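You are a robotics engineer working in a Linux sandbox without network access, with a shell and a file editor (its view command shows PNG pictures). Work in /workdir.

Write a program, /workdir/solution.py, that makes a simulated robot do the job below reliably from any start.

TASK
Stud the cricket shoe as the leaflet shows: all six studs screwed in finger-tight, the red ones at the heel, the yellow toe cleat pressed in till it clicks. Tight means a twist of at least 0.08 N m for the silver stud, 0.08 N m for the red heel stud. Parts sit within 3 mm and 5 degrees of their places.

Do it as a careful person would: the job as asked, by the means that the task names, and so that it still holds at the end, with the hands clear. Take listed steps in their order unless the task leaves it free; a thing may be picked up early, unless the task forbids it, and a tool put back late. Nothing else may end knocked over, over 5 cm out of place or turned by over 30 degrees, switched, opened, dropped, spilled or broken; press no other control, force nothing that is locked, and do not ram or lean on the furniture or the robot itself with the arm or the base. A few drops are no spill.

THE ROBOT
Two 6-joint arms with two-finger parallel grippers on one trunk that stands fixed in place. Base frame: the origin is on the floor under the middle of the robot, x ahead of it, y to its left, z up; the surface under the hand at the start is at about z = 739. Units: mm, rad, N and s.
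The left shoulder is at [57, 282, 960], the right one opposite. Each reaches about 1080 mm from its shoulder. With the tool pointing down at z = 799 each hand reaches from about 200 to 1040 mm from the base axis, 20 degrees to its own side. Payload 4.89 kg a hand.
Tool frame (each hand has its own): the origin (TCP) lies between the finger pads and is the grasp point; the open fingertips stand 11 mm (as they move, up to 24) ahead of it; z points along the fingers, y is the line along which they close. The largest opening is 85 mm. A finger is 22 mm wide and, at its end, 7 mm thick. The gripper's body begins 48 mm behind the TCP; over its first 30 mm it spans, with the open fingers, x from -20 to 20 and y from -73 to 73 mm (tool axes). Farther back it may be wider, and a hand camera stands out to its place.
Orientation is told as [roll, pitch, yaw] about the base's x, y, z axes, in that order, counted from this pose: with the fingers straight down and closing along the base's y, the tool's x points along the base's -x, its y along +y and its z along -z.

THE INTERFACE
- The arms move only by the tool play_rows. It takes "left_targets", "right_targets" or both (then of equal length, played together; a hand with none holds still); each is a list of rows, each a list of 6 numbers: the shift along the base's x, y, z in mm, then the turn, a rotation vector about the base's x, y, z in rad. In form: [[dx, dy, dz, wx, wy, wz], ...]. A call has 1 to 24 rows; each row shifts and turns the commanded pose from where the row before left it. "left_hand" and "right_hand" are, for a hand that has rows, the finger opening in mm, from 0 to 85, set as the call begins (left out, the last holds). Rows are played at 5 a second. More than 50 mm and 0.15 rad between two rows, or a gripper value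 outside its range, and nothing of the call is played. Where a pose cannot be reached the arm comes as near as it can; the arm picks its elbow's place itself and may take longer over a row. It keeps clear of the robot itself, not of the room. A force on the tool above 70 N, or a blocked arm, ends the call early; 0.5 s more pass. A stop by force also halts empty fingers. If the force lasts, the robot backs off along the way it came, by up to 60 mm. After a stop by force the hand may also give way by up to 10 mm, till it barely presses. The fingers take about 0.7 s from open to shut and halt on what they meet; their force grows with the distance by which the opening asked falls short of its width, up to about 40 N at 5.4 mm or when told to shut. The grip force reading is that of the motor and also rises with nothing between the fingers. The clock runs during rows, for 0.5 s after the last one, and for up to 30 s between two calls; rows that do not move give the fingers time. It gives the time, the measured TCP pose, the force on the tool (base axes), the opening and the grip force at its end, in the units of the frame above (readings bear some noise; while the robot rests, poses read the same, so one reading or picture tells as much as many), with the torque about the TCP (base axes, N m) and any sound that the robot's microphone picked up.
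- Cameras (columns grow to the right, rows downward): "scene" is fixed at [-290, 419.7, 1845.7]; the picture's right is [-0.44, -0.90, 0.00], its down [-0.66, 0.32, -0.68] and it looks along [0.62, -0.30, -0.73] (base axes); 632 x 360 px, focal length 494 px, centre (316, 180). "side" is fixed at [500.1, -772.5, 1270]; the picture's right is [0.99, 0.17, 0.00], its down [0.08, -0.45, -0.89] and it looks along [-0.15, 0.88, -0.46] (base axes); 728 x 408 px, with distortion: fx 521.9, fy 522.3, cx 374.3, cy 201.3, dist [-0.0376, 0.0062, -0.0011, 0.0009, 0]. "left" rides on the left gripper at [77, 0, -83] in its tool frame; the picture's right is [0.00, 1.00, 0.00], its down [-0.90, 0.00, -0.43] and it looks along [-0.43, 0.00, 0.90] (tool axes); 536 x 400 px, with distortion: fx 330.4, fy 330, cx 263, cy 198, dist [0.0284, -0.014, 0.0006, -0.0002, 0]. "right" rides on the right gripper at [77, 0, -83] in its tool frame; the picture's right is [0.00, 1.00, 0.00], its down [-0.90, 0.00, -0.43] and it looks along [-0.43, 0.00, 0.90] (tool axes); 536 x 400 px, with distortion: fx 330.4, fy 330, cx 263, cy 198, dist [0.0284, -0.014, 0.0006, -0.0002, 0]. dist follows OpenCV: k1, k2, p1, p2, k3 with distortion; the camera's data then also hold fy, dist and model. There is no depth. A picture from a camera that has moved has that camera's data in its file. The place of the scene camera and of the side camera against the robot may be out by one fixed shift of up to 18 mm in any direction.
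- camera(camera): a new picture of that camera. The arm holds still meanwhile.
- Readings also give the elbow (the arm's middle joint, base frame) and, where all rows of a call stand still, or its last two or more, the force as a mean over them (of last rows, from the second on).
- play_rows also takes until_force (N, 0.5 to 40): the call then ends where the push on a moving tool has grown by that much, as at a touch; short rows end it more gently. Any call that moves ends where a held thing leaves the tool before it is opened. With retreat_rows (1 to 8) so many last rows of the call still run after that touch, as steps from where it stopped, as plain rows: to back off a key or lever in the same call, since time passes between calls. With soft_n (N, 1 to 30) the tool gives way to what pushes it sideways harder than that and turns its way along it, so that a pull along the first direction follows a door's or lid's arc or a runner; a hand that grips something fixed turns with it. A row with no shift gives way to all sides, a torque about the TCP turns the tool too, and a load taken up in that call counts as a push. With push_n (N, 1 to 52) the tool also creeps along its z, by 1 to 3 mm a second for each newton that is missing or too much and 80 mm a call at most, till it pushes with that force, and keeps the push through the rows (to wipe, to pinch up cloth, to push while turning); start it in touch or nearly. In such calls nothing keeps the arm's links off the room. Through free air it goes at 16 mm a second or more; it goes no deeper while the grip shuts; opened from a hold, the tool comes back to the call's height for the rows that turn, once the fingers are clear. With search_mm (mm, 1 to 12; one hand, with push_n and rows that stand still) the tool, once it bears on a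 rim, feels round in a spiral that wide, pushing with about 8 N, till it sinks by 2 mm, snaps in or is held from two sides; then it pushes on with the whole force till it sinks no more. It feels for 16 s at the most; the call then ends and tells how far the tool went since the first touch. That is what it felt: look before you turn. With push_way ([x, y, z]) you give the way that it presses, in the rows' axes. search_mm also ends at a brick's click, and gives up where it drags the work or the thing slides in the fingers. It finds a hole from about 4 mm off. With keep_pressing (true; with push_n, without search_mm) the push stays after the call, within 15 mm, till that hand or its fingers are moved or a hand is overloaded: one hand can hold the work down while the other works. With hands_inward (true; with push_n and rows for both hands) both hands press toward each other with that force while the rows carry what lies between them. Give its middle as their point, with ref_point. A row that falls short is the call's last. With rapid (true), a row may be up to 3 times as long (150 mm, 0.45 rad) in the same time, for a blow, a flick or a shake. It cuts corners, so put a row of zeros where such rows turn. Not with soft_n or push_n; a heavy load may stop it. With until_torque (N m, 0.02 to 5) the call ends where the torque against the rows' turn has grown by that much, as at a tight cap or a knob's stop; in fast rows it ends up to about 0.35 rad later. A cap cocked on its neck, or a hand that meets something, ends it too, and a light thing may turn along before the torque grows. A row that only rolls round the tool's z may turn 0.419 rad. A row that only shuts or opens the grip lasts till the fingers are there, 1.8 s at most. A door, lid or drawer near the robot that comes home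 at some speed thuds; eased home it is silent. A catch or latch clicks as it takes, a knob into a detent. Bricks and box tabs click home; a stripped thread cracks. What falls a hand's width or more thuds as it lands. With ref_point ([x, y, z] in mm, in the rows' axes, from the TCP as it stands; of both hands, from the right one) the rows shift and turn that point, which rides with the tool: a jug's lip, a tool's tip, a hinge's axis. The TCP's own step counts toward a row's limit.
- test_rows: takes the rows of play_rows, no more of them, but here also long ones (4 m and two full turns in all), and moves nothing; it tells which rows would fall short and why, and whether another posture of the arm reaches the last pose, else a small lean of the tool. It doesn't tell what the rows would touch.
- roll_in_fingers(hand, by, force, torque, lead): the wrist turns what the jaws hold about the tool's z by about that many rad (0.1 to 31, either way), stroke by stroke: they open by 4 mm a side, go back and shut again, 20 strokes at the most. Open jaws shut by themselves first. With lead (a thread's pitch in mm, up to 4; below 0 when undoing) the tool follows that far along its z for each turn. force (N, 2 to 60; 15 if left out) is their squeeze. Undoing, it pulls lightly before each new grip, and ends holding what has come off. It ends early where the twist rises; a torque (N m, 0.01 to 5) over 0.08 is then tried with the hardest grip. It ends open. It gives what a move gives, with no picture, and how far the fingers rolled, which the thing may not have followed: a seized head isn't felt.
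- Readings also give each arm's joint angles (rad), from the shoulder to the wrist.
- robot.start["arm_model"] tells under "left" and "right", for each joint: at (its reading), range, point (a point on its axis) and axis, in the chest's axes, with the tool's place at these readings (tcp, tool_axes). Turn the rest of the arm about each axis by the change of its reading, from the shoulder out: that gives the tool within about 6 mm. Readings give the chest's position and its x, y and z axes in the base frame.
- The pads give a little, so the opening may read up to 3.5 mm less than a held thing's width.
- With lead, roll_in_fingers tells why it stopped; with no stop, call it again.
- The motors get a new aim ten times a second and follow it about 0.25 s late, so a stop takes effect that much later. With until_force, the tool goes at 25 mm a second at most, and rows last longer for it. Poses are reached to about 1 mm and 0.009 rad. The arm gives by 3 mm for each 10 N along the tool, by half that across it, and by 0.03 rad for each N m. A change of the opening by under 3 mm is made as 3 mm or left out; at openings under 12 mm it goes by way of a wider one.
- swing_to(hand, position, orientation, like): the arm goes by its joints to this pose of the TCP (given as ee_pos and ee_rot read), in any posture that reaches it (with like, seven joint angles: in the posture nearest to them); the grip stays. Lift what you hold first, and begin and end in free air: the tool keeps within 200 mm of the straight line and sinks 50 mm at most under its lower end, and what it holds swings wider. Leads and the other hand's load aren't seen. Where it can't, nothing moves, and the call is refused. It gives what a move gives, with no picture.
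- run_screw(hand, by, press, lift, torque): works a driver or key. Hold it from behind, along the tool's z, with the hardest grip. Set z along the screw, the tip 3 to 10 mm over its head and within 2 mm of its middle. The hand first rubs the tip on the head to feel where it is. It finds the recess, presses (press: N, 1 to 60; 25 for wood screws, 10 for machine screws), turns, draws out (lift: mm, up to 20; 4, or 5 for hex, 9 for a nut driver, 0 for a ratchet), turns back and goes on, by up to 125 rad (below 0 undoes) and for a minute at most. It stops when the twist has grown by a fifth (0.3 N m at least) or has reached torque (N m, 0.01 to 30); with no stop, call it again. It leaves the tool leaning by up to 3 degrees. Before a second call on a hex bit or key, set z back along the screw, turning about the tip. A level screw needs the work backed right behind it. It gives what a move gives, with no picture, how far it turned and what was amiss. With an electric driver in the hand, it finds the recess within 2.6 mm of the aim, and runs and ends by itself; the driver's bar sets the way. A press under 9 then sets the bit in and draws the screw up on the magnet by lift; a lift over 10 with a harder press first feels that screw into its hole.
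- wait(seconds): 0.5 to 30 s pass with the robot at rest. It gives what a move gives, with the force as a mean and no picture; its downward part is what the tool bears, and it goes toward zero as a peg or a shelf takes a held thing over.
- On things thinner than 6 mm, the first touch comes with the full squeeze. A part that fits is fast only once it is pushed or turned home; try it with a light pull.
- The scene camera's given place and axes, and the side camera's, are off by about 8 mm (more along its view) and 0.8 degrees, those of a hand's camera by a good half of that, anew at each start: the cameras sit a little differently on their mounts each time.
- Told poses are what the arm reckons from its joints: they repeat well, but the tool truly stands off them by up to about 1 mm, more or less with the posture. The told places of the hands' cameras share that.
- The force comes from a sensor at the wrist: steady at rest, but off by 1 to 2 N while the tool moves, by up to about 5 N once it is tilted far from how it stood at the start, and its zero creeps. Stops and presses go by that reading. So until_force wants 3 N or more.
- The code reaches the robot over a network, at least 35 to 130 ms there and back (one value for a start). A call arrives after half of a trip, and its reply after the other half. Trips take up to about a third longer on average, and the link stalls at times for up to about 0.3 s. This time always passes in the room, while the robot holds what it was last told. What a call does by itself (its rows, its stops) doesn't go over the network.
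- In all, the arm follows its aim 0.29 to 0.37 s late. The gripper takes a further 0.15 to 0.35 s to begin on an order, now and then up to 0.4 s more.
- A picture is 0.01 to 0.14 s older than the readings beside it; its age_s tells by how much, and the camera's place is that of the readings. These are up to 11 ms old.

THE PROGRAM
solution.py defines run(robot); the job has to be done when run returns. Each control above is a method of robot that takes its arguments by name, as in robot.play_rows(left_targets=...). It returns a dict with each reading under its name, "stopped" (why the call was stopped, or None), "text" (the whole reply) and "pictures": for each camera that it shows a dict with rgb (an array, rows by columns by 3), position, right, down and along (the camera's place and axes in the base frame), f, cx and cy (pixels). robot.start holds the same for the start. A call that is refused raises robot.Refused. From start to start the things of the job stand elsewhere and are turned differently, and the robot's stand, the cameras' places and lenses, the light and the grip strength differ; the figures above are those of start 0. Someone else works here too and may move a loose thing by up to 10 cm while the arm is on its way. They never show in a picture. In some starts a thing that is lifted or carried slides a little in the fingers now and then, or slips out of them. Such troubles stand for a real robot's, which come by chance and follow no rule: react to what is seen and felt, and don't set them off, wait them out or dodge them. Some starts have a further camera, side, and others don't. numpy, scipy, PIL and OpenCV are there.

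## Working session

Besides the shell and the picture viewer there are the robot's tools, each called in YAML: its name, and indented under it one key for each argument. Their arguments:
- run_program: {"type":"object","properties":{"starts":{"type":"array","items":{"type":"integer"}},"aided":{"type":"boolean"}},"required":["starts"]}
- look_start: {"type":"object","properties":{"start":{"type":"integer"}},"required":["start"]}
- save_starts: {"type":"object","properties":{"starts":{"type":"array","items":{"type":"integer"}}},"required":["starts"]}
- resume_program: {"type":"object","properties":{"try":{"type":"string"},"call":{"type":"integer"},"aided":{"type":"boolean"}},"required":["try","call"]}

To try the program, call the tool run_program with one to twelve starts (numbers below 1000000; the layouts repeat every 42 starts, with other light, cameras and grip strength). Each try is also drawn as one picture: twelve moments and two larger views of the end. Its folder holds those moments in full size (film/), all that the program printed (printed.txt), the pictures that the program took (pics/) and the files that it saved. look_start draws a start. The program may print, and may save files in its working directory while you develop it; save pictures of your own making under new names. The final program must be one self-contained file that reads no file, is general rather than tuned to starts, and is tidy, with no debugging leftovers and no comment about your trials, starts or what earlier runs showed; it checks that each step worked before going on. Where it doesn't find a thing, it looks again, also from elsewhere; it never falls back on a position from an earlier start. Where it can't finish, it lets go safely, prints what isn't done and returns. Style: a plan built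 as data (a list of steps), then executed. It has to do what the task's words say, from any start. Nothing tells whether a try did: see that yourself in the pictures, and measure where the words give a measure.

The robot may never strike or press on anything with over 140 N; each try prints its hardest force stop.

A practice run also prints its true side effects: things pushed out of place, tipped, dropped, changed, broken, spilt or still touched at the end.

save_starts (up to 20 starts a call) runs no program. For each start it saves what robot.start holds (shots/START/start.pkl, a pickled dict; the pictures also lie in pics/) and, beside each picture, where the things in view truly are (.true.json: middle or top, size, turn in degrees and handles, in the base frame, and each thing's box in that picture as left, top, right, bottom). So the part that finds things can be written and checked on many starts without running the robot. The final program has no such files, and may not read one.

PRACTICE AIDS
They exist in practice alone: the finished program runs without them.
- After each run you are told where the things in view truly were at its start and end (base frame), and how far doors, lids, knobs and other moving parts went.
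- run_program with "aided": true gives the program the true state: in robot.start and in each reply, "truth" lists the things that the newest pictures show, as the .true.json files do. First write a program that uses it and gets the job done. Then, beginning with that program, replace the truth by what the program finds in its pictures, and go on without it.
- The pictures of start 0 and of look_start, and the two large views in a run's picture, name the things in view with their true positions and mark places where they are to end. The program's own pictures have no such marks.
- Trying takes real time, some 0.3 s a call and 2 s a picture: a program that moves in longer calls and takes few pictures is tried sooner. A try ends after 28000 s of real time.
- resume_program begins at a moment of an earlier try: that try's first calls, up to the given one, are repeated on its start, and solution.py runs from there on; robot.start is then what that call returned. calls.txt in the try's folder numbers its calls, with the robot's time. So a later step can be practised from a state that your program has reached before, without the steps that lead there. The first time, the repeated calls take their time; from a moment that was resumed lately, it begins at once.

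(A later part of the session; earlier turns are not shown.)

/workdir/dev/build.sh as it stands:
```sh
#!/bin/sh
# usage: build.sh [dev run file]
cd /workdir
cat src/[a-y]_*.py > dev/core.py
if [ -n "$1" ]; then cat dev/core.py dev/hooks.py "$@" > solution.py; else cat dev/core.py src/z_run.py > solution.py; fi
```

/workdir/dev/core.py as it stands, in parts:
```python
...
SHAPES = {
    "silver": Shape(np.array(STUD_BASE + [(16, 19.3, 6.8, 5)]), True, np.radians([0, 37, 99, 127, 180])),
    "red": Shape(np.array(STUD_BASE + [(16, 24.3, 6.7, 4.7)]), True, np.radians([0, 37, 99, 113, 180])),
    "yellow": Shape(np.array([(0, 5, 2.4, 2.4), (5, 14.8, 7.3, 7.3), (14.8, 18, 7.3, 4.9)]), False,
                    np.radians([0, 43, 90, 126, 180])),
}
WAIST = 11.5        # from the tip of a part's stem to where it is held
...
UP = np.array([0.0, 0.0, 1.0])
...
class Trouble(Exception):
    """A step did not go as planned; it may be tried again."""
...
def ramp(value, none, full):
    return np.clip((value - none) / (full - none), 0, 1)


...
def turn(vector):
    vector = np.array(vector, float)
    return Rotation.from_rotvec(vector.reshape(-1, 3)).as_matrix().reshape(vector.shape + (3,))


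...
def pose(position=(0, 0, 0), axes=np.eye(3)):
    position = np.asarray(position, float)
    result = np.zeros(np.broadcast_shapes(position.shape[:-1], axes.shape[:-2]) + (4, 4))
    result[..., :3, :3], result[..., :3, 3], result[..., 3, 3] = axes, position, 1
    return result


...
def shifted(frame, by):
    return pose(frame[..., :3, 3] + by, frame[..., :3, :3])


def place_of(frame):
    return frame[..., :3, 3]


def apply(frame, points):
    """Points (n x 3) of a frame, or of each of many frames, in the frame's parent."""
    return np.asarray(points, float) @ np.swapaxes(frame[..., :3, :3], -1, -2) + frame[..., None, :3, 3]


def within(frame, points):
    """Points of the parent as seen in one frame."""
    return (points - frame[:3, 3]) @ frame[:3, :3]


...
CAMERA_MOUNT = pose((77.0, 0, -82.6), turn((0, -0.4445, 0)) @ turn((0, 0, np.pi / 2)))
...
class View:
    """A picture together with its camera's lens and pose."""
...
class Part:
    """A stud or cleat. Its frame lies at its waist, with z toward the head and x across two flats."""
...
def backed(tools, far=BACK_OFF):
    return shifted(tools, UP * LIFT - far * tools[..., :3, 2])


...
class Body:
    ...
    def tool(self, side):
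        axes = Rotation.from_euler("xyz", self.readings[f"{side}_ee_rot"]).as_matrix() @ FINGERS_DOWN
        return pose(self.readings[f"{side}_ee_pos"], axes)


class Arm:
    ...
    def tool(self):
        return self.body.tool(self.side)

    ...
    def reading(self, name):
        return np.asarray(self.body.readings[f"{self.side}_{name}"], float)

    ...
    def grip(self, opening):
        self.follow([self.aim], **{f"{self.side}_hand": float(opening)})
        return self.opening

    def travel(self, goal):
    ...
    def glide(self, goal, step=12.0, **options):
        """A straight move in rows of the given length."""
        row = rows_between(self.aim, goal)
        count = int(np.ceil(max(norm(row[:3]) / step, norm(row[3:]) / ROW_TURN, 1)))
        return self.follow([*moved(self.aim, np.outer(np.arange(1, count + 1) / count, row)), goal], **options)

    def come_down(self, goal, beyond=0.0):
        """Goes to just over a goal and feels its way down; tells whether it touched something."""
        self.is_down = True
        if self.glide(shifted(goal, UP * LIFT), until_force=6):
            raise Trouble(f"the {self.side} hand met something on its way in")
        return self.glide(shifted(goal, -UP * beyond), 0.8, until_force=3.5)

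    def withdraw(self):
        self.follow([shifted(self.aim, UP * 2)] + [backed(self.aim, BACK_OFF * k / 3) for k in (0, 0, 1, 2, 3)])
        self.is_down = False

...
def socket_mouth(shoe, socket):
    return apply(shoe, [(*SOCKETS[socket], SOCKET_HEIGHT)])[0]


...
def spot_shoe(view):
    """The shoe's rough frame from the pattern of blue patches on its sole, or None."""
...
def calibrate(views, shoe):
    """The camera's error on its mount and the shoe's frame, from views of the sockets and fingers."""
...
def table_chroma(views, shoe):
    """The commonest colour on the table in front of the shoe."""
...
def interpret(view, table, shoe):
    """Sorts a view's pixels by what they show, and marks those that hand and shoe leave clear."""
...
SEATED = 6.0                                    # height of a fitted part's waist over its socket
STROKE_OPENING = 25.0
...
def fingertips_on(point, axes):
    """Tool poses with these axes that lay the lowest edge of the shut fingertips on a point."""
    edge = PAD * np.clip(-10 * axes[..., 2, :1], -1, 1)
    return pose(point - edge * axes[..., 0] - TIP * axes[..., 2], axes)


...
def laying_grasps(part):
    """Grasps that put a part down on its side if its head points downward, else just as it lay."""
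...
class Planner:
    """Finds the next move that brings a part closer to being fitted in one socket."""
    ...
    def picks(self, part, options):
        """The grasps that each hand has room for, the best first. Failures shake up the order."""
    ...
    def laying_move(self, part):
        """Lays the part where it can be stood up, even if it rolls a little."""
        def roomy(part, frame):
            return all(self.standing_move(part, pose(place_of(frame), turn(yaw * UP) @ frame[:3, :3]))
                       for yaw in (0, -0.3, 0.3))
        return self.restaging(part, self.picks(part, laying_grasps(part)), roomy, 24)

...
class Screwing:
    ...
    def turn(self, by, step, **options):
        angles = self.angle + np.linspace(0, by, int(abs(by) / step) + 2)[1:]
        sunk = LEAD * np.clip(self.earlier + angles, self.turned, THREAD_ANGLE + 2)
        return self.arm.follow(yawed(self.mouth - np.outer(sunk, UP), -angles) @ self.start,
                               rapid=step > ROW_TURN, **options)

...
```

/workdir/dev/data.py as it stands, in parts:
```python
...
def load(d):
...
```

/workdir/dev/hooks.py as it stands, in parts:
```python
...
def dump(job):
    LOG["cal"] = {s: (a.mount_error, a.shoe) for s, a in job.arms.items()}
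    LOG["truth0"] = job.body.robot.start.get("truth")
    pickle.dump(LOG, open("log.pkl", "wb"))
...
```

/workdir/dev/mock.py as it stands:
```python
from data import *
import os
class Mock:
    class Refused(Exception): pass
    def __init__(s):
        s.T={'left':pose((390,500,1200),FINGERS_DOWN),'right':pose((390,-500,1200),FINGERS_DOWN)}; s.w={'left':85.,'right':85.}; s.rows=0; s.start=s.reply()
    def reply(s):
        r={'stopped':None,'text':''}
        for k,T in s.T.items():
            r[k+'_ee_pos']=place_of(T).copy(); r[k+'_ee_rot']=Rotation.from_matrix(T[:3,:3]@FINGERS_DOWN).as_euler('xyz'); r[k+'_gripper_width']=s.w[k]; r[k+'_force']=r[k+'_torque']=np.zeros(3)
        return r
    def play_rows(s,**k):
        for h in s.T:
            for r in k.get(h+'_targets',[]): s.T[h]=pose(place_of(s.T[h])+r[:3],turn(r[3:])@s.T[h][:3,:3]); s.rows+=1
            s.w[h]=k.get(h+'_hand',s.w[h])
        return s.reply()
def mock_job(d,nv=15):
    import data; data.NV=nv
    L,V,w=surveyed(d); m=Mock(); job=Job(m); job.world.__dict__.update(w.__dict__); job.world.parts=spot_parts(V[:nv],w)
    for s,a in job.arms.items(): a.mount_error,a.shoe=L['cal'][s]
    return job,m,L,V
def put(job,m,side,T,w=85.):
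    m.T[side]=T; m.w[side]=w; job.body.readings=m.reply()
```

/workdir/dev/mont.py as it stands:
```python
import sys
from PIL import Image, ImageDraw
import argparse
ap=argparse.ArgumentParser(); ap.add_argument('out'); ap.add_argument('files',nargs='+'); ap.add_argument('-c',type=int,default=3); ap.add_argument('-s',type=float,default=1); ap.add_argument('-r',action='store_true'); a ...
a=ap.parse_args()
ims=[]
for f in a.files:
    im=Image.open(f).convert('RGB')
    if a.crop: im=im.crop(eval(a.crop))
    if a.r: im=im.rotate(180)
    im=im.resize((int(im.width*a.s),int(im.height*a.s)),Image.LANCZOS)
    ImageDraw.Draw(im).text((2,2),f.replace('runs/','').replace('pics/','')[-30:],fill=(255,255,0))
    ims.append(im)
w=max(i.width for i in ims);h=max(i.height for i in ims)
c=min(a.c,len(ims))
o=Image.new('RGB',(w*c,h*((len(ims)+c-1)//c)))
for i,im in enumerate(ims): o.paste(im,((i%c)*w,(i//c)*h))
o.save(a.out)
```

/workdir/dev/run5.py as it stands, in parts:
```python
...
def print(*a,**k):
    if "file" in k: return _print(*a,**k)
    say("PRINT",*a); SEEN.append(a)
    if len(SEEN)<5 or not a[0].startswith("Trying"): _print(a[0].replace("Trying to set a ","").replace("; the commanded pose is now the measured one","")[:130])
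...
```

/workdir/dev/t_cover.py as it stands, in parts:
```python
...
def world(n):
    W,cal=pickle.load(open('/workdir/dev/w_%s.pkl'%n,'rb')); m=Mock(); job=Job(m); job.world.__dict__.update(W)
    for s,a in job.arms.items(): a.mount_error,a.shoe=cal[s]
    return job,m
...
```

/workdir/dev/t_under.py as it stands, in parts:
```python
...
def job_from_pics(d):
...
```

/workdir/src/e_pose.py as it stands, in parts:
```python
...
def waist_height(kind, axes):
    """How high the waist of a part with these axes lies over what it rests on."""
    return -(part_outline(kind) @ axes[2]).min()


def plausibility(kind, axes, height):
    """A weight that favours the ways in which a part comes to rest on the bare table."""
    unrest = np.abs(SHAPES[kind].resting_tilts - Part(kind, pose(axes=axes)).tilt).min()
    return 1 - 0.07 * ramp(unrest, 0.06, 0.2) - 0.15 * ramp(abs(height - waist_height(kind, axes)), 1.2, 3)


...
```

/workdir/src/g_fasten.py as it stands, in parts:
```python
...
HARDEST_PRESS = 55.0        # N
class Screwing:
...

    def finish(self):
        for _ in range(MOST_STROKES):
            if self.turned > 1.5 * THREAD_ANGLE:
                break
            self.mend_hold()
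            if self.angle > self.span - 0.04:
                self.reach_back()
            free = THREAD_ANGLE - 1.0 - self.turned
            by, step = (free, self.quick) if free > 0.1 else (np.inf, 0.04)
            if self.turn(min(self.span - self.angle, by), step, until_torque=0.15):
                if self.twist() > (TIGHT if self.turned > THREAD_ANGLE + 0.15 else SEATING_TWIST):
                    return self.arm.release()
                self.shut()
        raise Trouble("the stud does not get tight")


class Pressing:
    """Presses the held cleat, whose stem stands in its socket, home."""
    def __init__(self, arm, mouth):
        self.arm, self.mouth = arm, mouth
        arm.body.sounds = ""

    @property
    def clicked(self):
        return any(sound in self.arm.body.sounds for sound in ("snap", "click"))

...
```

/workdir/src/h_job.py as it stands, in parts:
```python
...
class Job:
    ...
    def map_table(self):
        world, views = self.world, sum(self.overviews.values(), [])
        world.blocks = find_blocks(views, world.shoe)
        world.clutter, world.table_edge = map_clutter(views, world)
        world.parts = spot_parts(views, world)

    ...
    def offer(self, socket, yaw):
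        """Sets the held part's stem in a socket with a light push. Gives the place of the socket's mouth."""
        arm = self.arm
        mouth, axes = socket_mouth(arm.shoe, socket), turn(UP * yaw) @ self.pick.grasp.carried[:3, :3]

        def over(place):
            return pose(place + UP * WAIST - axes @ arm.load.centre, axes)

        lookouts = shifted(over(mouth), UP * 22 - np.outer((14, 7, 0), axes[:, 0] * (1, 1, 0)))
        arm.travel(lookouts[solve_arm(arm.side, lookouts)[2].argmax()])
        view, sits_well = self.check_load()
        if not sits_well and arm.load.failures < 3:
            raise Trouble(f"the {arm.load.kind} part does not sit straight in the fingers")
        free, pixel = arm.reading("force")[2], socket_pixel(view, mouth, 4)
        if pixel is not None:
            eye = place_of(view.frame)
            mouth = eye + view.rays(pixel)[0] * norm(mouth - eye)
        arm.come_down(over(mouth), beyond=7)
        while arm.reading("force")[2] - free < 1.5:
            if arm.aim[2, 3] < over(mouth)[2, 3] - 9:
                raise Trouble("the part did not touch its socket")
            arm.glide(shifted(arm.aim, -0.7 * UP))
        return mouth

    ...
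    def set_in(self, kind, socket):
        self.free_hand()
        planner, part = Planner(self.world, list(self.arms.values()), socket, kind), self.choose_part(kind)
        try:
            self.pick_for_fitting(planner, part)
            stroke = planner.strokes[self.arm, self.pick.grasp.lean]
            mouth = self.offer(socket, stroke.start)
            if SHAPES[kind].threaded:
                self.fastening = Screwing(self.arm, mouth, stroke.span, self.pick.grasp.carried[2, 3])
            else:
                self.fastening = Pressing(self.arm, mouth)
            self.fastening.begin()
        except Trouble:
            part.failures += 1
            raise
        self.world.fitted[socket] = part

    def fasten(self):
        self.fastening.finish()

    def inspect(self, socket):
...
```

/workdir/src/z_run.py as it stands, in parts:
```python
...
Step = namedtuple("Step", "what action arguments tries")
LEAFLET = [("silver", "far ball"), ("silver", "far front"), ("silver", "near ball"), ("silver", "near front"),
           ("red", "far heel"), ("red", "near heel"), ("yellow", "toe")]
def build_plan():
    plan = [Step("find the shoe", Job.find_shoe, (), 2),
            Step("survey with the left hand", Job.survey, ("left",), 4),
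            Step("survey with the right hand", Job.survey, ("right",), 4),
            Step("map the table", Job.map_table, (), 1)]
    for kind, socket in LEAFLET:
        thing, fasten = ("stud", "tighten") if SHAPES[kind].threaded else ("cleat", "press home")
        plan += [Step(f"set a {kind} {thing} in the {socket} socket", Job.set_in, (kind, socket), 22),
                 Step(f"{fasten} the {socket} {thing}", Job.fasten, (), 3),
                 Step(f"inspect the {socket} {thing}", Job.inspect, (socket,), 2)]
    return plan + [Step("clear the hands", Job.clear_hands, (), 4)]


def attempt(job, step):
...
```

```bash
cd /workdir && grep -l "did not click" runs/*/printed.txt; grep -h "heard: snap" runs/0[234]*/trace.txt | sed 's/.* [lr] \([a-z_<]*\) .* F \[[^,]*, [^,]*, \([^]]*\)\].*/\1 \2/' | sort -k2 -n | awk '{printf "%s:%s ",substr($1,7,6),$2}'; echo
python - <<'E'
import re
def sub(path, old, new):
    s = open(path).read(); assert s.count(old) == 1, (path, old); open(path, "w").write(s.replace(old, new))
sub("src/e_pose.py", '''    unrest = np.abs(SHAPES[kind].resting_tilts - Part(kind, pose(axes=axes)).tilt).min()
    return 1 - 0.07 * ramp(unrest, 0.06, 0.2) - 0.15 * ramp(abs(height - waist_height(kind, axes)), 1.2, 3)
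''', '''    tilt = Part(kind, pose(axes=axes)).tilt
    unrest = np.abs(SHAPES[kind].resting_tilts - tilt).min()
    weight = 1.07 if kind == "yellow" and tilt > 2.9 else 1     # a cleat's stem hardly shows against its body
    return weight - 0.07 * ramp(unrest, 0.06, 0.2) - 0.15 * ramp(abs(height - waist_height(kind, axes)), 1.2, 3)
''')
s = open("src/g_fasten.py").read()
i = s.index('    def finish(self):\n        """Pushes straight down')
s = s[:i] + '''    def press(self, free):
        """Pushes straight down, harder and harder till the cleat clicks."""
        arm = self.arm
        for _ in range(20):
            push = arm.reading("force") - free
            arm.glide(shifted(arm.aim, push * (0.15, 0.15, 0) - 2.5 * UP), 1.0)
            if self.clicked and push[2] > 8 or push[2] > HARDEST_PRESS - 8:
                return

    def finish(self):
        """Presses with the shut fingertips, if they feel that the stem is in; tells whether it clicked."""
        arm = self.arm
        home = fingertips_on(self.mouth + UP * (SHAPES["yellow"].pieces[-1, 1] - WAIST + SEATED), arm.aim[:3, :3])
        arm.grip(0)
        arm.travel(backed(home))
        free = arm.reading("force")
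        arm.come_down(home, beyond=3)
        if -1.5 < arm.tool[2, 3] - home[2, 3] < 3.3:
            self.press(free)
            arm.glide(shifted(home, UP), 2.5)
        arm.withdraw()
        arm.grip(STROKE_OPENING)
        return self.clicked
'''
open("src/g_fasten.py", "w").write(s)
sub("src/g_fasten.py", '''        self.arm, self.mouth = arm, mouth
        arm.body.sounds = ""
''', '''        self.arm, self.mouth = arm, mouth
''')
sub("src/h_job.py", '''        arm.come_down(over(mouth), beyond=7)
''', '''        self.body.sounds = ""
        arm.come_down(over(mouth), beyond=7)
''')
sub("src/h_job.py", '''    def fasten(self):
        self.fastening.finish()
''', '''    def tighten(self):
        self.fastening.finish()

    def press_home(self, kind, socket):
        """A cleat that does not click counts as loose again, and the next try sets it in anew."""
        if socket not in self.world.fitted:
            self.set_in(kind, socket)
        if not self.fastening.finish():
            self.world.parts.append(self.world.fitted.pop(socket))
            raise Trouble("the cleat did not click")
''')
sub("src/z_run.py", '''        thing, fasten = ("stud", "tighten") if SHAPES[kind].threaded else ("cleat", "press home")
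        plan += [Step(f"set a {kind} {thing} in the {socket} socket", Job.set_in, (kind, socket), 22),
                 Step(f"{fasten} the {socket} {thing}", Job.fasten, (), 3),
''', '''        if SHAPES[kind].threaded:
            thing, fasten = "stud", Step(f"tighten the {socket} stud", Job.tighten, (), 3)
        else:
            thing, fasten = "cleat", Step(f"press home the {socket} cleat", Job.press_home, (kind, socket), 15)
        plan += [Step(f"set a {kind} {thing} in the {socket} socket", Job.set_in, (kind, socket), 22),
                 fasten,
''')
E
cat > dev/run9.py <<'E'

import glob, json
def from_pics(d):
    V=[]
    for f in sorted(glob.glob(d+'/pics/*.png'),key=lambda f:int(f.split('/')[-1].split('_')[0]))[:24]:
        n,side=f.split('/')[-1][:-4].split('_')
        if int(n)==0: continue
        p=json.load(open(f[:-3]+'json')); p['rgb']=cv2.imread(f)[...,::-1]
        v=View(p,None,85.); v.tool=v.told@np.linalg.inv(CAMERA_MOUNT); v.side=side; V.append(v)
    return V
def run(robot):
    d,done='048_start892247',6
    V=from_pics('/workdir/runs/'+d); job=Job(robot); w=job.world; w.shoe=spot_shoe(V[0]); k=1
    for side in('left','right'):
        a=job.arms[side]; vs=V[k:k+7]; k+=7
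        a.mount_error,a.shoe=calibrate(vs[:4],w.shoe); w.shoe=a.shoe
        for v in vs: v.frame=v.told@a.mount_error
        a.table_colour=table_chroma(vs,a.shoe); job.overviews[a]=[interpret(v,a.table_colour,a.shoe) for v in vs]
    job.map_table(); w.parts=[]
    for kind,socket in LEAFLET[:done]: w.fitted[socket]=Part(kind,pose(socket_mouth(w.shoe,socket)+UP*SEATED))
    plan=build_plan()[-4:]
    if robot.start['t']>1600:
        job.arm=a=job.arms['right']; m=socket_mouth(a.shoe,'toe'); w.fitted['toe']=Part('yellow',pose(m+UP*9.6)); job.fastening=Pressing(a,m); plan=plan[1:]
    else:
        w.parts=[Part('yellow',pose(apply(w.shoe,[(-104,-120,10)])[0]))]
    try:
        for step in plan:
            if not attempt(job,step._replace(tries=min(step.tries,8))): print("gave up"); break
    finally: dump(job)
E
sh dev/build.sh src/z_run.py dev/run5.py dev/run9.py; python -c "import solution"
```

```text
runs/036_start4207/printed.txt
runs/048_start892247/printed.txt
finish:10.8 finish:12.3 finish:13.0 finish:13.8 press_:13.8 finish:14.3 finish:14.4 finish:14.9 press_:15.2 finish:15.3 finish:15.6 finish:15.8 press_:16.0 finish:16.1 finish:16.2 finish:16.2 finish:16.6 finish:16.8 finish:17.3 finish:17.4 finish:17.4 finish:17.5 finish:17.6 finish:17.6 finish:17.6 finish:17.8 press_:17.8 press_:17.8 finish:18.3 finish:18.4 finish:19.0 finish:19.0 press_:19.3 finish:19.8 finish:20.5 finish:20.5 finish:20.5 finish:21.0 finish:21.1 finish:21.1 finish:21.1 finish:21.2 finish:21.2 finish:21.5 finish:21.7 finish:21.7 finish:21.7 finish:21.9 finish:21.9 finish:22.5 finish:22.5 finish:22.5 finish:22.7 finish:22.9 finish:23.1 finish:23.2 finish:23.3 finish:23.5 finish:23.6 finish:23.8 finish:23.9 press_:23.9 finish:24.0 finish:24.0 press_:24.0 finish:24.4 press_:24.9 finish:25.2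 finish:25.3 finish:25.9 finish:26.2 finish:26.3 finish:26.4 finish:26.6 finish:27.0 finish:27.2 press_:27.5 finish:27.9 press_:28.0 press_:29.0 finish:30.8 finish:31.7 
```

resume_program:
  try: "048_start892247"
  call: 717

```text
start 892247: the program ran to its end; ended at 1936 s after 139 calls; force stops 0; side effects: none; picture: runs/049_start892247/film.png
truly, at the start (base frame, mm): silver stud middle [382.0, 9.0, 757.0], turned -86.0 degrees; silver stud middle [325.0, -309.0, 756.0], turned 40.0 degrees; silver stud middle [273.0, -231.0, 757.0], turned 108.0 degrees; silver stud middle [293.0, -328.0, 757.0], turned -109.0 degrees; red heel stud middle [336.0, -149.0, 756.0], turned 9.0 degrees; red heel stud middle [245.0, -276.0, 756.0], turned 82.0 degrees; yellow toe cleat middle [373.0, -113.0, 755.0], turned -77.0 degrees; orange nozzle middle [389.0, 158.0, 792.0], turned -94.0 degrees; long air duct middle [563.0, 222.0, 808.0], turned -89.0 degrees; orange nozzle middle [437.0, 231.0, 792.0], turned -94.0 degrees; short air duct middle [561.0, 152.0, 781.0], turned -89.0 degrees; black riser middle [395.0, -473.0, 769.0], turned -88.0 degrees; long stud block middle [418.0, -343.0, 757.0], turned -63.0 degrees; dark side brush middle [513.0, -512.0, 764.0], turned -92.0 degrees
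truly, at the end (base frame, mm): silver stud middle [510.0, -184.0, 924.0], turned 137.0 degrees; silver stud middle [450.0, -230.0, 924.0], turned -51.0 degrees; silver stud middle [504.0, -232.0, 924.0], turned -107.0 degrees; silver stud middle [450.0, -182.0, 924.0], turned 135.0 degrees; red heel stud middle [461.0, -65.0, 927.0], turned -38.0 degrees; red heel stud middle [507.0, -67.0, 927.0], turned -95.0 degrees; yellow toe cleat middle [474.0, -274.0, 924.0], turned 45.0 degrees; charcoal filter middle [351.0, 459.0, 773.0], turned -88.0 degrees; black riser middle [395.0, -473.0, 769.0], turned -88.0 degrees
Trying to press home the toe cleat: the cleat did not click.
Trying to press home the toe cleat: the yellow part is not seen in front of the fingers.
Trying to press home the toe cleat: no yellow part is where one was seen.
```

```bash
cd /workdir && grep -v "travel<look_from\|travel<park" runs/049_start892247/trace.txt | cut -c1-190 | grep -v "glide<press" ; python dev/mont.py /tmp/m.png $(ls runs/049_start892247/pics/*.png | sort -t/ -k4 -n | grep -v "scene\|side" | head -40) -c 10 --crop "(170,90,360,320)" -s 0.85
```

```text
1 1628.0 r grip<finish<press_home 1 [474.0, -272.3, 995.3] [-0.004, -0.003, 0.045] F [-0.5, 0.2, -1.0] Tz -0.02 w 0.0 34.7
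2 1629.1 r travel<finish<press_home 2 [475.2, -273.1, 1000.0] [-0.004, -0.003, 0.045] F [0.0, 0.5, -1.0] Tz -0.05 w 0.0 35.0
3 1631.4 r glide<come_down<finish 4 [474.9, -273.2, 964.9] [-0.004, -0.002, 0.045] F [-0.4, 0.5, -0.2] Tz 0.01 w 0.0 34.7
4 1633.4 r glide<come_down<finish 15 [475.2, -273.2, 962.3] [-0.004, -0.002, 0.045] F [-0.7, 1.0, -0.1] Tz 0.01 w 0.0 34.1 stopped in row 7 (right hand): the force on the tool changed by as 
5 1635.3 r withdraw<finish<press_home 6 [474.6, -272.7, 1005.1] [-0.004, -0.003, 0.045] F [-0.6, 0.5, -0.8] Tz -0.02 w 0.0 34.5
6 1636.8 r grip<finish<press_home 1 [474.5, -272.6, 1005.1] [-0.004, -0.003, 0.045] F [-0.7, 0.8, -0.8] Tz -0.03 w 24.7 0.0
PRINT Trying to press home the toe cleat: the cleat did not click.
===== toe 1636.8
8 camera right view 0
10 camera right view 1
12 camera right view 2
   > fit_part yellow [ 474.65 -272.57  926.61] tilt 177 match 0.53 off guess [ 0.48  0.23 -3.12]
PICK left lean 0 put lean 0 to tilt 180 cost -3.9 open 24 [ 97.27  -0.17 178.48]
14 1654.0 l grip<take<_t 1 [389.9, 500.2, 1200.2] [0.0, 0.003, 0.004] F [0.1, -0.3, -0.5] Tz 0.02 w 23.3 0.0
15 1659.5 l travel<take<_t 24 [474.5, -272.9, 989.9] [-0.002, -0.002, 2.936] F [-0.6, -0.3, -0.1] Tz 0.03 w 23.3 0.0
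16 1660.4 l travel<take<_t 1 [474.5, -272.9, 989.9] [0.0, -0.002, 2.938] F [-0.4, -0.4, -0.2] Tz 0.02 w 23.3 0.1
17 camera left view 3
   > track yellow shift(tool) [0.21 0.64 0.1 ] match 0.59 at [ 0.21 -0.35 63.29]
18 1662.8 l glide<come_down<take 4 [474.8, -272.7, 954.9] [0.0, -0.002, 2.938] F [-0.3, 0.5, -0.3] Tz 0.02 w 23.3 0.0
19 1665.8 l glide<come_down<take 11 [474.8, -272.8, 947.5] [0.0, -0.002, 2.938] F [-0.1, -0.9, 0.6] Tz 0.02 w 23.3 0.1
20 1667.1 l grip<take<_t 1 [474.8, -272.8, 947.6] [0.0, -0.002, 2.938] F [-0.6, -0.8, 0.8] Tz 0.02 w 14.9 42.8
21 1669.0 l withdraw<take<_t 6 [474.8, -272.8, 990.8] [0.0, -0.002, 2.938] F [-0.1, -0.5, -0.8] Tz 0.01 w 14.9 42.8
22 1673.1 l travel<put_down<pick_for_fitting 12 [348.9, -394.8, 818.1] [0.002, 0.002, 3.14] F [-0.1, 0.1, 0.2] Tz 0.01 w 14.9 42.5
23 camera left view 4
   > track yellow shift(tool) [0.16 0.   0.11] match 0.49 at [ 0.06 -0.   20.99]
24 1675.6 l glide<come_down<put_down 4 [349.0, -394.7, 783.8] [0.0, 0.002, 3.138] F [-0.5, -0.4, 0.3] Tz 0.03 w 14.9 42.6
25 1679.0 l glide<come_down<put_down 18 [349.3, -394.9, 775.7] [0.002, 0.002, 3.138] F [0.0, -0.8, 1.0] Tz 0.03 w 14.9 43.0 stopped in row 14 (left hand): the force on the tool changed by as
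26 1680.3 l grip<release<put_down 1 [349.3, -394.9, 775.7] [0.002, 0.002, 3.138] F [-0.2, -1.1, 0.5] Tz 0.02 w 23.5 0.0
27 1682.2 l withdraw<release<put_down 6 [349.1, -394.8, 819.1] [0.002, 0.002, 3.138] F [-1.0, -0.4, -0.7] Tz 0.01 w 23.5 0.0
29 camera left view 5
31 camera left view 6
33 camera left view 7
   > fit_part yellow [ 348.75 -395.14  753.81] tilt 177 match 0.56 off guess [-0.57  0.8  -4.32]
PICK left lean 3 put lean -4 to tilt 180 cost -7.7 open 24 [ 225.23 -120.6     5.68]
34 1702.9 l grip<take<_t 1 [379.3, -387.5, 823.8] [0.129, 0.108, 0.555] F [0.0, -1.1, -0.5] Tz 0.0 w 23.5 0.1
35 1708.5 l travel<take<_t 24 [358.1, -394.9, 819.5] [-0.065, -0.051, -2.742] F [0.4, -0.1, -0.3] Tz 0.03 w 23.5 0.1
36 1710.8 l travel<take<_t 8 [351.9, -397.4, 817.3] [-0.002, -0.059, 2.574] F [0.6, -0.2, 0.2] Tz 0.02 w 23.5 0.1
37 camera left view 8
   > track yellow shift(tool) [ 0.   -0.32  0.  ] match 0.63 at [-0.12 -0.08 63.6 ]
38 1713.2 l glide<come_down<take 4 [349.7, -395.2, 782.2] [-0.002, -0.059, 2.576] F [-0.4, -0.6, -0.3] Tz 0.03 w 23.5 0.1
39 1716.3 l glide<come_down<take 12 [349.6, -395.4, 774.9] [-0.002, -0.059, 2.576] F [-0.1, -0.6, 0.0] Tz 0.01 w 23.5 0.0
40 1717.8 l grip<take<_t 1 [349.6, -395.4, 775.0] [-0.002, -0.059, 2.585] F [0.0, -0.7, 0.2] Tz 0.02 w 14.9 42.6
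41 1719.8 l withdraw<take<_t 6 [352.0, -396.4, 817.4] [-0.002, -0.059, 2.585] F [0.0, -0.3, -0.4] Tz 0.01 w 14.9 42.2
42 1721.3 l travel<put_down<pick_for_fitting 4 [339.0, -349.9, 818.3] [0.003, -0.058, 2.878] F [0.2, -1.1, -0.4] Tz 0.01 w 14.9 42.5
43 camera left view 9
   > track yellow shift(tool) [-0.24 -0.   -0.16] match 0.51 at [ 0.39 -0.   21.1 ]
44 1723.7 l glide<come_down<put_down 4 [337.6, -348.9, 783.2] [0.003, -0.058, 2.878] F [0.0, -0.5, -0.2] Tz 0.03 w 14.9 42.5
45 1727.3 l glide<come_down<put_down 18 [337.2, -349.1, 774.9] [0.003, -0.058, 2.878] F [-0.2, -0.1, 0.5] Tz 0.03 w 14.9 42.9 stopped in row 15 (left hand): the force on the tool changed by 
46 1728.4 l grip<release<put_down 1 [337.2, -349.1, 774.8] [0.003, -0.058, 2.878] F [-0.1, -0.2, 0.1] Tz 0.02 w 23.5 0.0
47 1730.4 l withdraw<release<put_down 6 [339.4, -350.0, 817.7] [0.003, -0.058, 2.878] F [-0.2, -0.5, -0.6] Tz -0.01 w 23.5 0.1
49 camera left view 10
51 camera left view 11
54 camera left view 12
   > fit_part yellow [ 336.72 -349.48  754.85] tilt 177 match 0.54 off guess [-0.62 -0.1  -3.28]
PICK left lean 55 put lean -35 to tilt 90 cost 1.9 open 24 [ 180.13 -134.62    6.72]
55 1758.3 l grip<take<_t 1 [365.9, -357.6, 823.9] [0.133, 0.106, 0.031] F [0.1, -0.2, 0.3] Tz 0.04 w 23.5 0.0
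56 1762.8 l travel<take<_t 18 [332.5, -302.3, 798.7] [-0.003, 0.963, 1.658] F [-1.2, -1.5, 0.4] Tz 0.12 w 23.5 0.0
57 camera left view 13
   > track yellow shift(tool) [ 0.28 -0.16  0.15] match 0.63 at [-8.95  0.1  63.92]
58 1765.2 l glide<come_down<take 4 [334.7, -331.8, 778.9] [-0.003, 0.963, 1.658] F [-1.3, -0.8, 0.5] Tz 0.11 w 23.5 0.1
59 1768.1 l glide<come_down<take 11 [334.7, -331.7, 771.6] [-0.003, 0.963, 1.658] F [-1.2, -1.8, 2.2] Tz 0.13 w 23.5 0.1
60 1769.7 l grip<take<_t 1 [334.4, -331.5, 771.8] [-0.002, 0.967, 1.658] F [-2.5, -1.4, 4.0] Tz 0.15 w 14.9 42.3
61 1771.6 l withdraw<take<_t 6 [332.1, -302.8, 798.9] [-0.002, 0.964, 1.66] F [-1.1, -2.2, -0.6] Tz 0.11 w 14.9 42.4
62 1776.9 l travel<put_down<pick_for_fitting 16 [332.2, -8.9, 809.7] [0.001, -0.609, 1.833] F [-0.4, 0.6, -0.5] Tz 0.04 w 14.9 42.9
63 camera left view 14
   > track yellow shift(tool) [-0.08 -0.2  -0.05] match 0.50 at [-3.26  0.   24.4 ]
64 1779.3 l glide<come_down<put_down 4 [326.9, 10.4, 781.5] [0.001, -0.609, 1.833] F [-0.2, 0.0, -1.1] Tz 0.05 w 14.9 42.6
65 1782.4 l glide<come_down<put_down 18 [326.9, 10.3, 774.4] [0.001, -0.609, 1.833] F [-0.8, 0.2, -0.2] Tz 0.01 w 14.9 42.7 stopped in row 13 (left hand): the force on the tool changed by as
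66 1783.7 l grip<release<put_down 1 [327.0, 10.3, 774.4] [0.001, -0.609, 1.833] F [-0.6, 0.3, -0.8] Tz 0.03 w 23.5 0.0
67 1785.7 l withdraw<release<put_down 6 [332.1, -9.2, 810.9] [0.001, -0.609, 1.833] F [-1.0, 0.5, -1.1] Tz -0.01 w 23.5 0.0
69 camera left view 15
71 camera left view 16
73 camera left view 17
   > fit_part yellow [322.49  25.03 754.83] tilt 90 match 0.46 off guess [ 0.88  1.37 -3.3 ]
PICK right lean 38 put lean 53 to tilt 0 cost -3.6 open 25 [-193.4  -165.18    6.7 ]
75 1802.5 r grip<take<_t 1 [390.3, -500.0, 1199.8] [0.0, 0.002, -0.002] F [-0.7, 0.9, -1.0] Tz -0.02 w 24.7 0.2
76 1806.9 r travel<take<_t 18 [314.5, 56.9, 808.6] [-0.002, -0.654, -1.316] F [-2.1, 0.9, -1.4] Tz 0.13 w 24.7 0.0
77 camera right view 18
   > track yellow shift(tool) [-3.53  3.31 -1.83] match 0.01 at [ 6.64 -0.17 62.66]
PRINT Trying to press home the toe cleat: the yellow part is not seen in front of the fingers.
===== toe 1806.9
79 camera right view 19
81 camera right view 20
83 camera right view 21
   > fit_part yellow [318.85  26.32 748.28] tilt 93 match 0.01 off guess [-3.65  1.29 -6.55]
   > fit_part yellow [342.82 -48.84 756.8 ] tilt 92 match 0.30 off guess [ 0.37  0.47 -1.33]
PRINT Trying to press home the toe cleat: no yellow part is where one was seen.
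===== toe 1817.7
85 camera right view 22
87 camera right view 23
89 camera right view 24
   > fit_part yellow [343.08 -49.07 755.26] tilt 92 match 0.45 off guess [ 0.64  0.24 -2.87]
PICK left lean 41 put lean 49 to tilt 0 cost -2.4 open 25 [-120.26 -141.37    7.13]
91 1837.5 l grip<take<_t 1 [389.5, 499.9, 1199.6] [0.0, -0.003, -0.002] F [-0.2, -0.9, -0.4] Tz 0.01 w 23.5 0.1
92 1842.3 l travel<take<_t 20 [333.8, -14.7, 807.7] [0.0, -0.714, -1.314] F [-1.3, -2.0, -0.2] Tz 0.15 w 23.5 0.1
93 camera left view 25
   > track yellow shift(tool) [-0.59  0.24 -0.26] match 0.49 at [ 7.44  0.25 62.95]
94 1844.8 l glide<come_down<take 4 [340.1, -37.5, 781.8] [0.0, -0.714, -1.314] F [-1.4, -1.8, 0.2] Tz 0.14 w 23.5 0.2
95 1847.7 l glide<come_down<take 11 [339.8, -37.6, 773.9] [0.0, -0.714, -1.314] F [-1.1, -1.4, 0.5] Tz 0.1 w 23.5 0.0
96 1849.0 l grip<take<_t 1 [340.7, -37.7, 773.9] [-0.002, -0.714, -1.314] F [-1.0, -1.2, 0.3] Tz 0.07 w 14.9 43.1
97 1850.9 l withdraw<take<_t 6 [334.4, -15.5, 808.2] [-0.002, -0.714, -1.314] F [-1.5, -1.5, -0.8] Tz 0.12 w 14.9 43.3
98 1855.3 l travel<put_down<pick_for_fitting 17 [321.2, -62.2, 803.1] [0.0, 0.853, -2.883] F [-2.0, -0.2, -1.8] Tz -0.03 w 14.9 43.2
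99 camera left view 26
   > track yellow shift(tool) [ 0.41 -0.1   0.27] match 0.47 at [ 2.61 -0.   21.64]
100 1857.7 l glide<come_down<put_down 4 [346.6, -55.3, 780.4] [0.0, 0.853, -2.882] F [-2.0, -1.2, -1.4] Tz 0.09 w 14.9 42.2
101 1860.9 l glide<come_down<put_down 18 [346.5, -55.3, 773.5] [0.0, 0.853, -2.882] F [-2.1, -1.0, -1.1] Tz 0.01 w 14.9 42.8 stopped in row 13 (left hand): the force on the tool changed by a
102 1862.2 l grip<release<put_down 1 [346.5, -55.3, 773.5] [0.0, 0.853, -2.882] F [-2.1, -1.0, -1.6] Tz 0.03 w 23.5 0.1
103 1864.1 l withdraw<release<put_down 6 [321.2, -62.1, 803.9] [0.0, 0.853, -2.882] F [-1.7, -0.9, -2.1] Tz 0.04 w 23.5 0.0
105 camera left view 27
107 camera left view 28
109 camera left view 29
   > fit_part yellow [363.68 -50.34 759.28] tilt 2 match 0.53 off guess [-0.74 -0.07  1.15]
PICK right lean 0 put lean 0 to tilt 0 cost -7.1 open 24 [-119.9  -120.74   11.15]
111 1879.7 r grip<take<_t 1 [389.9, -500.2, 1200.2] [0.003, 0.0, -0.002] F [0.2, 0.7, -1.0] Tz 0.0 w 24.7 0.0
112 1884.1 r travel<take<_t 17 [363.4, -50.7, 824.0] [0.002, 0.004, 0.625] F [-0.1, 0.7, -0.7] Tz -0.01 w 24.7 0.0
113 camera right view 30
   > track yellow shift(tool) [-0.2   1.04 -0.11] match 0.65 at [-0.7  -0.01 64.72]
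114 1886.5 r glide<come_down<take 4 [363.2, -49.9, 789.2] [0.002, 0.004, 0.625] F [-0.6, 0.7, -0.6] Tz -0.01 w 24.7 0.1
115 1889.6 r glide<come_down<take 12 [363.2, -50.0, 781.4] [0.002, 0.004, 0.625] F [-0.4, 1.1, -0.6] Tz 0.0 w 24.7 0.1
116 1890.9 r grip<take<_t 1 [363.2, -50.0, 781.4] [0.002, 0.004, 0.625] F [-0.6, 0.9, -0.5] Tz 0.01 w 14.9 43.1
117 1892.8 r withdraw<take<_t 6 [362.9, -50.0, 824.5] [0.002, 0.004, 0.625] F [-0.7, 0.8, -1.2] Tz -0.04 w 14.9 42.3
118 1901.1 r travel<offer<_o 16 [487.1, -272.7, 975.6] [-0.003, -0.002, 0.044] F [-0.5, 0.5, -0.9] Tz -0.02 w 14.9 42.6
119 camera right view 31
   > track yellow shift(tool) [-0.46  0.1  -0.35] match 0.42 at [-0.48  0.   22.  ]
120 1902.9 r glide<come_down<offer 3 [474.2, -272.9, 961.5] [-0.002, -0.002, 0.044] F [0.1, 0.5, -1.0] Tz -0.01 w 14.9 42.6
121 1907.1 r glide<come_down<offer 20 [474.3, -272.9, 949.6] [-0.002, -0.002, 0.044] F [0.3, 0.6, -0.6] Tz 0.01 w 14.9 43.1 stopped in row 18 (right hand): the force on the tool changed by a
122 1908.2 r glide<offer<_o 2 [474.3, -272.9, 949.5] [-0.002, -0.002, 0.044] F [-0.2, 0.5, 1.8] Tz 0.0 w 14.9 42.8
OFFER socket shift [0.81 0.03 0.38] tip [ 0.03 -0.06 -3.75] pulled [0.  0.  0.6]
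123 1909.5 r glide<begin<set_in 3 [474.3, -272.9, 949.4] [-0.003, -0.002, 0.044] F [-1.5, 0.2, 6.9] Tz 0.0 w 14.9 42.6
124 1911.0 r glide<begin<set_in 4 [474.3, -272.9, 949.6] [-0.002, -0.002, 0.044] F [0.2, 0.7, -0.3] Tz 0.0 w 14.9 42.8
125 1912.3 r grip<release<begin 1 [474.3, -272.9, 949.6] [-0.002, -0.002, 0.044] F [0.1, 0.5, -0.5] Tz 0.0 w 23.5 0.1
126 1914.2 r withdraw<release<begin 6 [474.7, -272.6, 993.1] [-0.002, -0.002, 0.044] F [-0.3, 0.7, -0.8] Tz -0.03 w 23.5 0.0
127 1915.5 r grip<finish<press_home 1 [474.7, -272.6, 993.1] [-0.002, -0.002, 0.044] F [-0.6, 1.0, -0.6] Tz -0.03 w 0.0 34.8
128 1916.6 r travel<finish<press_home 2 [474.5, -272.7, 1000.3] [-0.002, -0.002, 0.044] F [-0.5, 0.8, -0.8] Tz -0.04 w 0.0 34.9
129 1919.0 r glide<come_down<finish 4 [474.8, -272.7, 965.4] [-0.002, -0.002, 0.044] F [-0.6, 0.5, -0.8] Tz -0.02 w 0.0 34.3
130 1922.1 r glide<come_down<finish 15 [474.9, -272.6, 958.3] [-0.002, -0.002, 0.044] F [0.2, 1.1, -0.4] Tz -0.01 w 0.0 33.6 stopped in row 13 (right hand): the force on the tool changed by 
135 1930.0 r glide<finish<press_home 6 [475.6, -272.8, 957.9] [-0.002, -0.002, 0.043] F [0.1, 0.6, -0.6] Tz -0.02 w 0.0 34.4
136 1932.0 r withdraw<finish<press_home 6 [475.0, -272.8, 1001.3] [-0.002, -0.003, 0.043] F [0.1, 0.3, -1.5] Tz -0.03 w 0.0 34.6
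137 1933.3 r grip<finish<press_home 1 [475.1, -272.8, 1001.2] [-0.002, 0.005, 0.043] F [0.3, 0.3, -1.1] Tz -0.03 w 24.7 0.0
138 camera right view 32
   > track yellow shift(tool) [-0.27 -0.2  -0.13] match 0.60 at [ 0.55  0.19 75.07]
```

View /tmp/m.png

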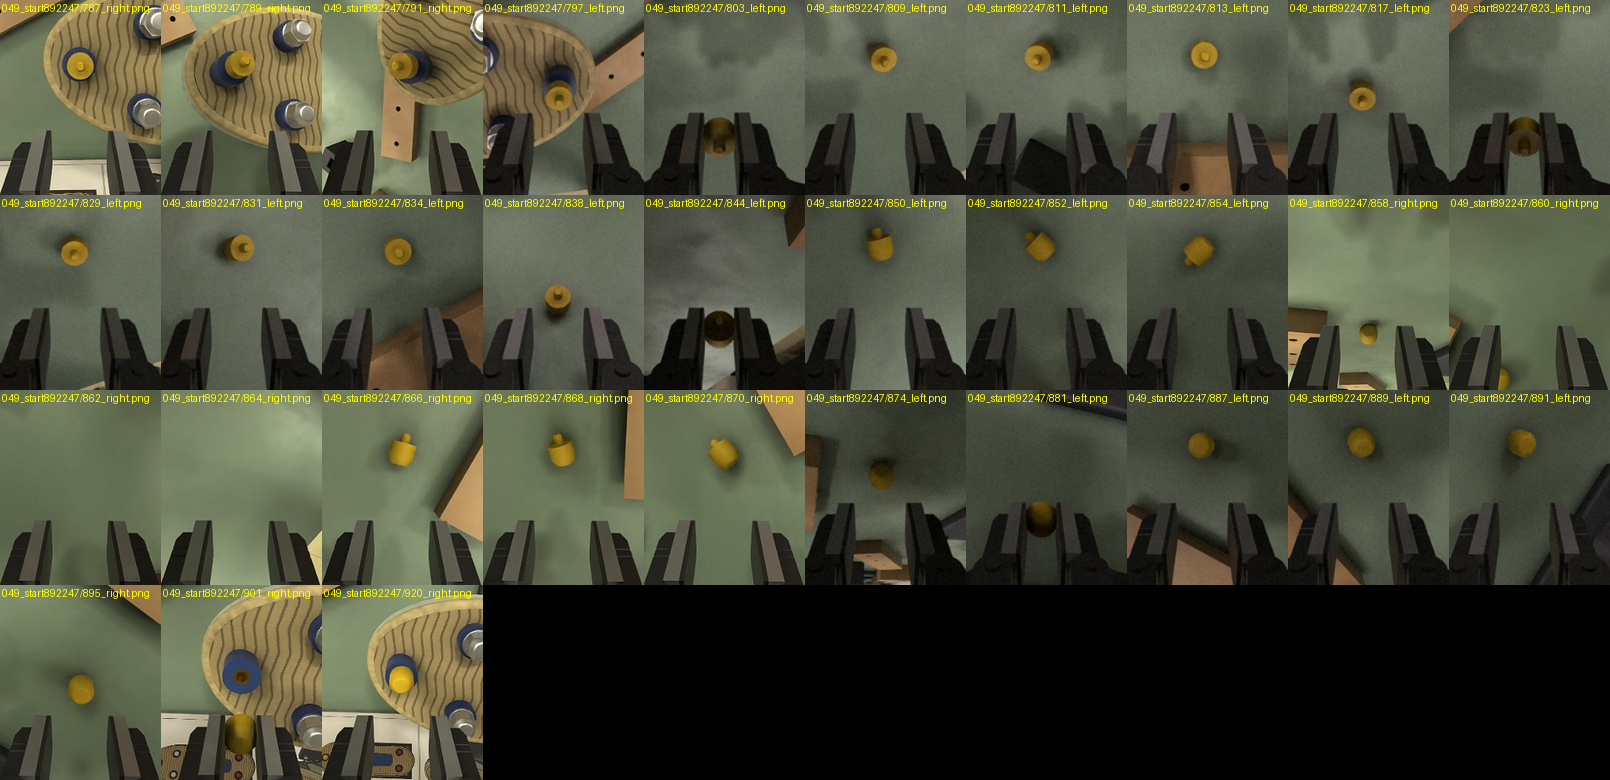

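```bash
cd /workdir/dev && cat > t_lay.py <<'E'
from t_under import *
import os
def get(d):
    job,m,V=job_from_pics('/workdir/runs/'+d); return job
job=get('048_start892247'); w=job.world
for kind,socket in [("silver", "far ball"), ("silver", "far front"), ("silver", "near ball"), ("silver", "near front"),("red", "far heel"), ("red", "near heel")]: w.fitted[socket]=Part(kind,pose(socket_mouth(w.shoe,socket)+UP*SEATED))
pl=Planner(w,list(job.arms.values()),'toe','yellow')
for xy in((-83,-148),(-104,-120),(225,-120),(180,-134)):
    p=Part('yellow',pose(apply(w.shoe,[(*xy,6.5)])[0],turn((np.pi,0,0)))); w.parts=[p]
    P=pl.picks(p,laying_grasps(p))
    print(xy,len(P),sorted({round(np.degrees(k.grasp.lean)) for k in P}),[(a.side,[(round(np.degrees(k.grasp.lean)),round(k.cost,1)) for k in P if k.arm is a][:5:2]) for a in pl.arms])
    t=time.time(); pl.patience=1500; mv=pl.laying_move(p); print('  ',mv and (mv.pick.arm.side,round(np.degrees(mv.pick.grasp.lean)),within(w.shoe,place_of(mv.frame))),pl.patience,round(time.time()-t,1))
    t=time.time(); pl.patience=15000; mv=pl.laying_move(p); print('  ',mv and (mv.pick.arm.side,round(np.degrees(mv.pick.grasp.lean)),within(w.shoe,place_of(mv.frame))),pl.patience,round(time.time()-t,1))
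E
time python t_lay.py; cd ..; grep -h -A0 "^PICK" runs/0[234]*/trace.txt | grep "to tilt 1[2-8]" | awk '{print $10}' | sort | uniq -c; grep -h "fit_part.*tilt 1[78][0-9]" runs/0[234]*/trace.txt | wc -l
```

```text
(-83, -148) 11 [56] [('left', [(56, np.float64(4.5)), (56, np.float64(5.6)), (56, np.float64(7.2))]), ('right', [(56, np.float64(4.5)), (56, np.float64(5.2)), (56, np.float64(7.2))])]
   None 1176 9.3
   None 14676 9.8
(-104, -120) 34 [-35, 56] [('left', [(56, np.float64(-1.2)), (56, np.float64(-1.0)), (56, np.float64(-0.8))]), ('right', [(56, np.float64(-1.2)), (56, np.float64(-1.0)), (56, np.float64(-0.8))])]
   None 1176 9.1
   None 14676 8.7
(225, -120) 10 [-35, 56] [('left', [(56, np.float64(1.3))]), ('right', [(56, np.float64(0.2)), (-35, np.float64(5.4)), (56, np.float64(7.2))])]
   ('right', -35, array([-195.  , -165.  ,    7.23])) 1229 6.6
   ('right', -35, array([-195.  , -165.  ,    7.23])) 14729 6.5
(180, -134) 8 [-35, 56] [('left', [(56, np.float64(-0.9))]), ('right', [(56, np.float64(-1.1)), (56, np.float64(1.4)), (56, np.float64(3.3))])]
   None 1254 5.6
   None 14754 5.8
      1 127
      3 180
19
real	1m9.609s
user	1m6.328s
sys	0m0.633s
```

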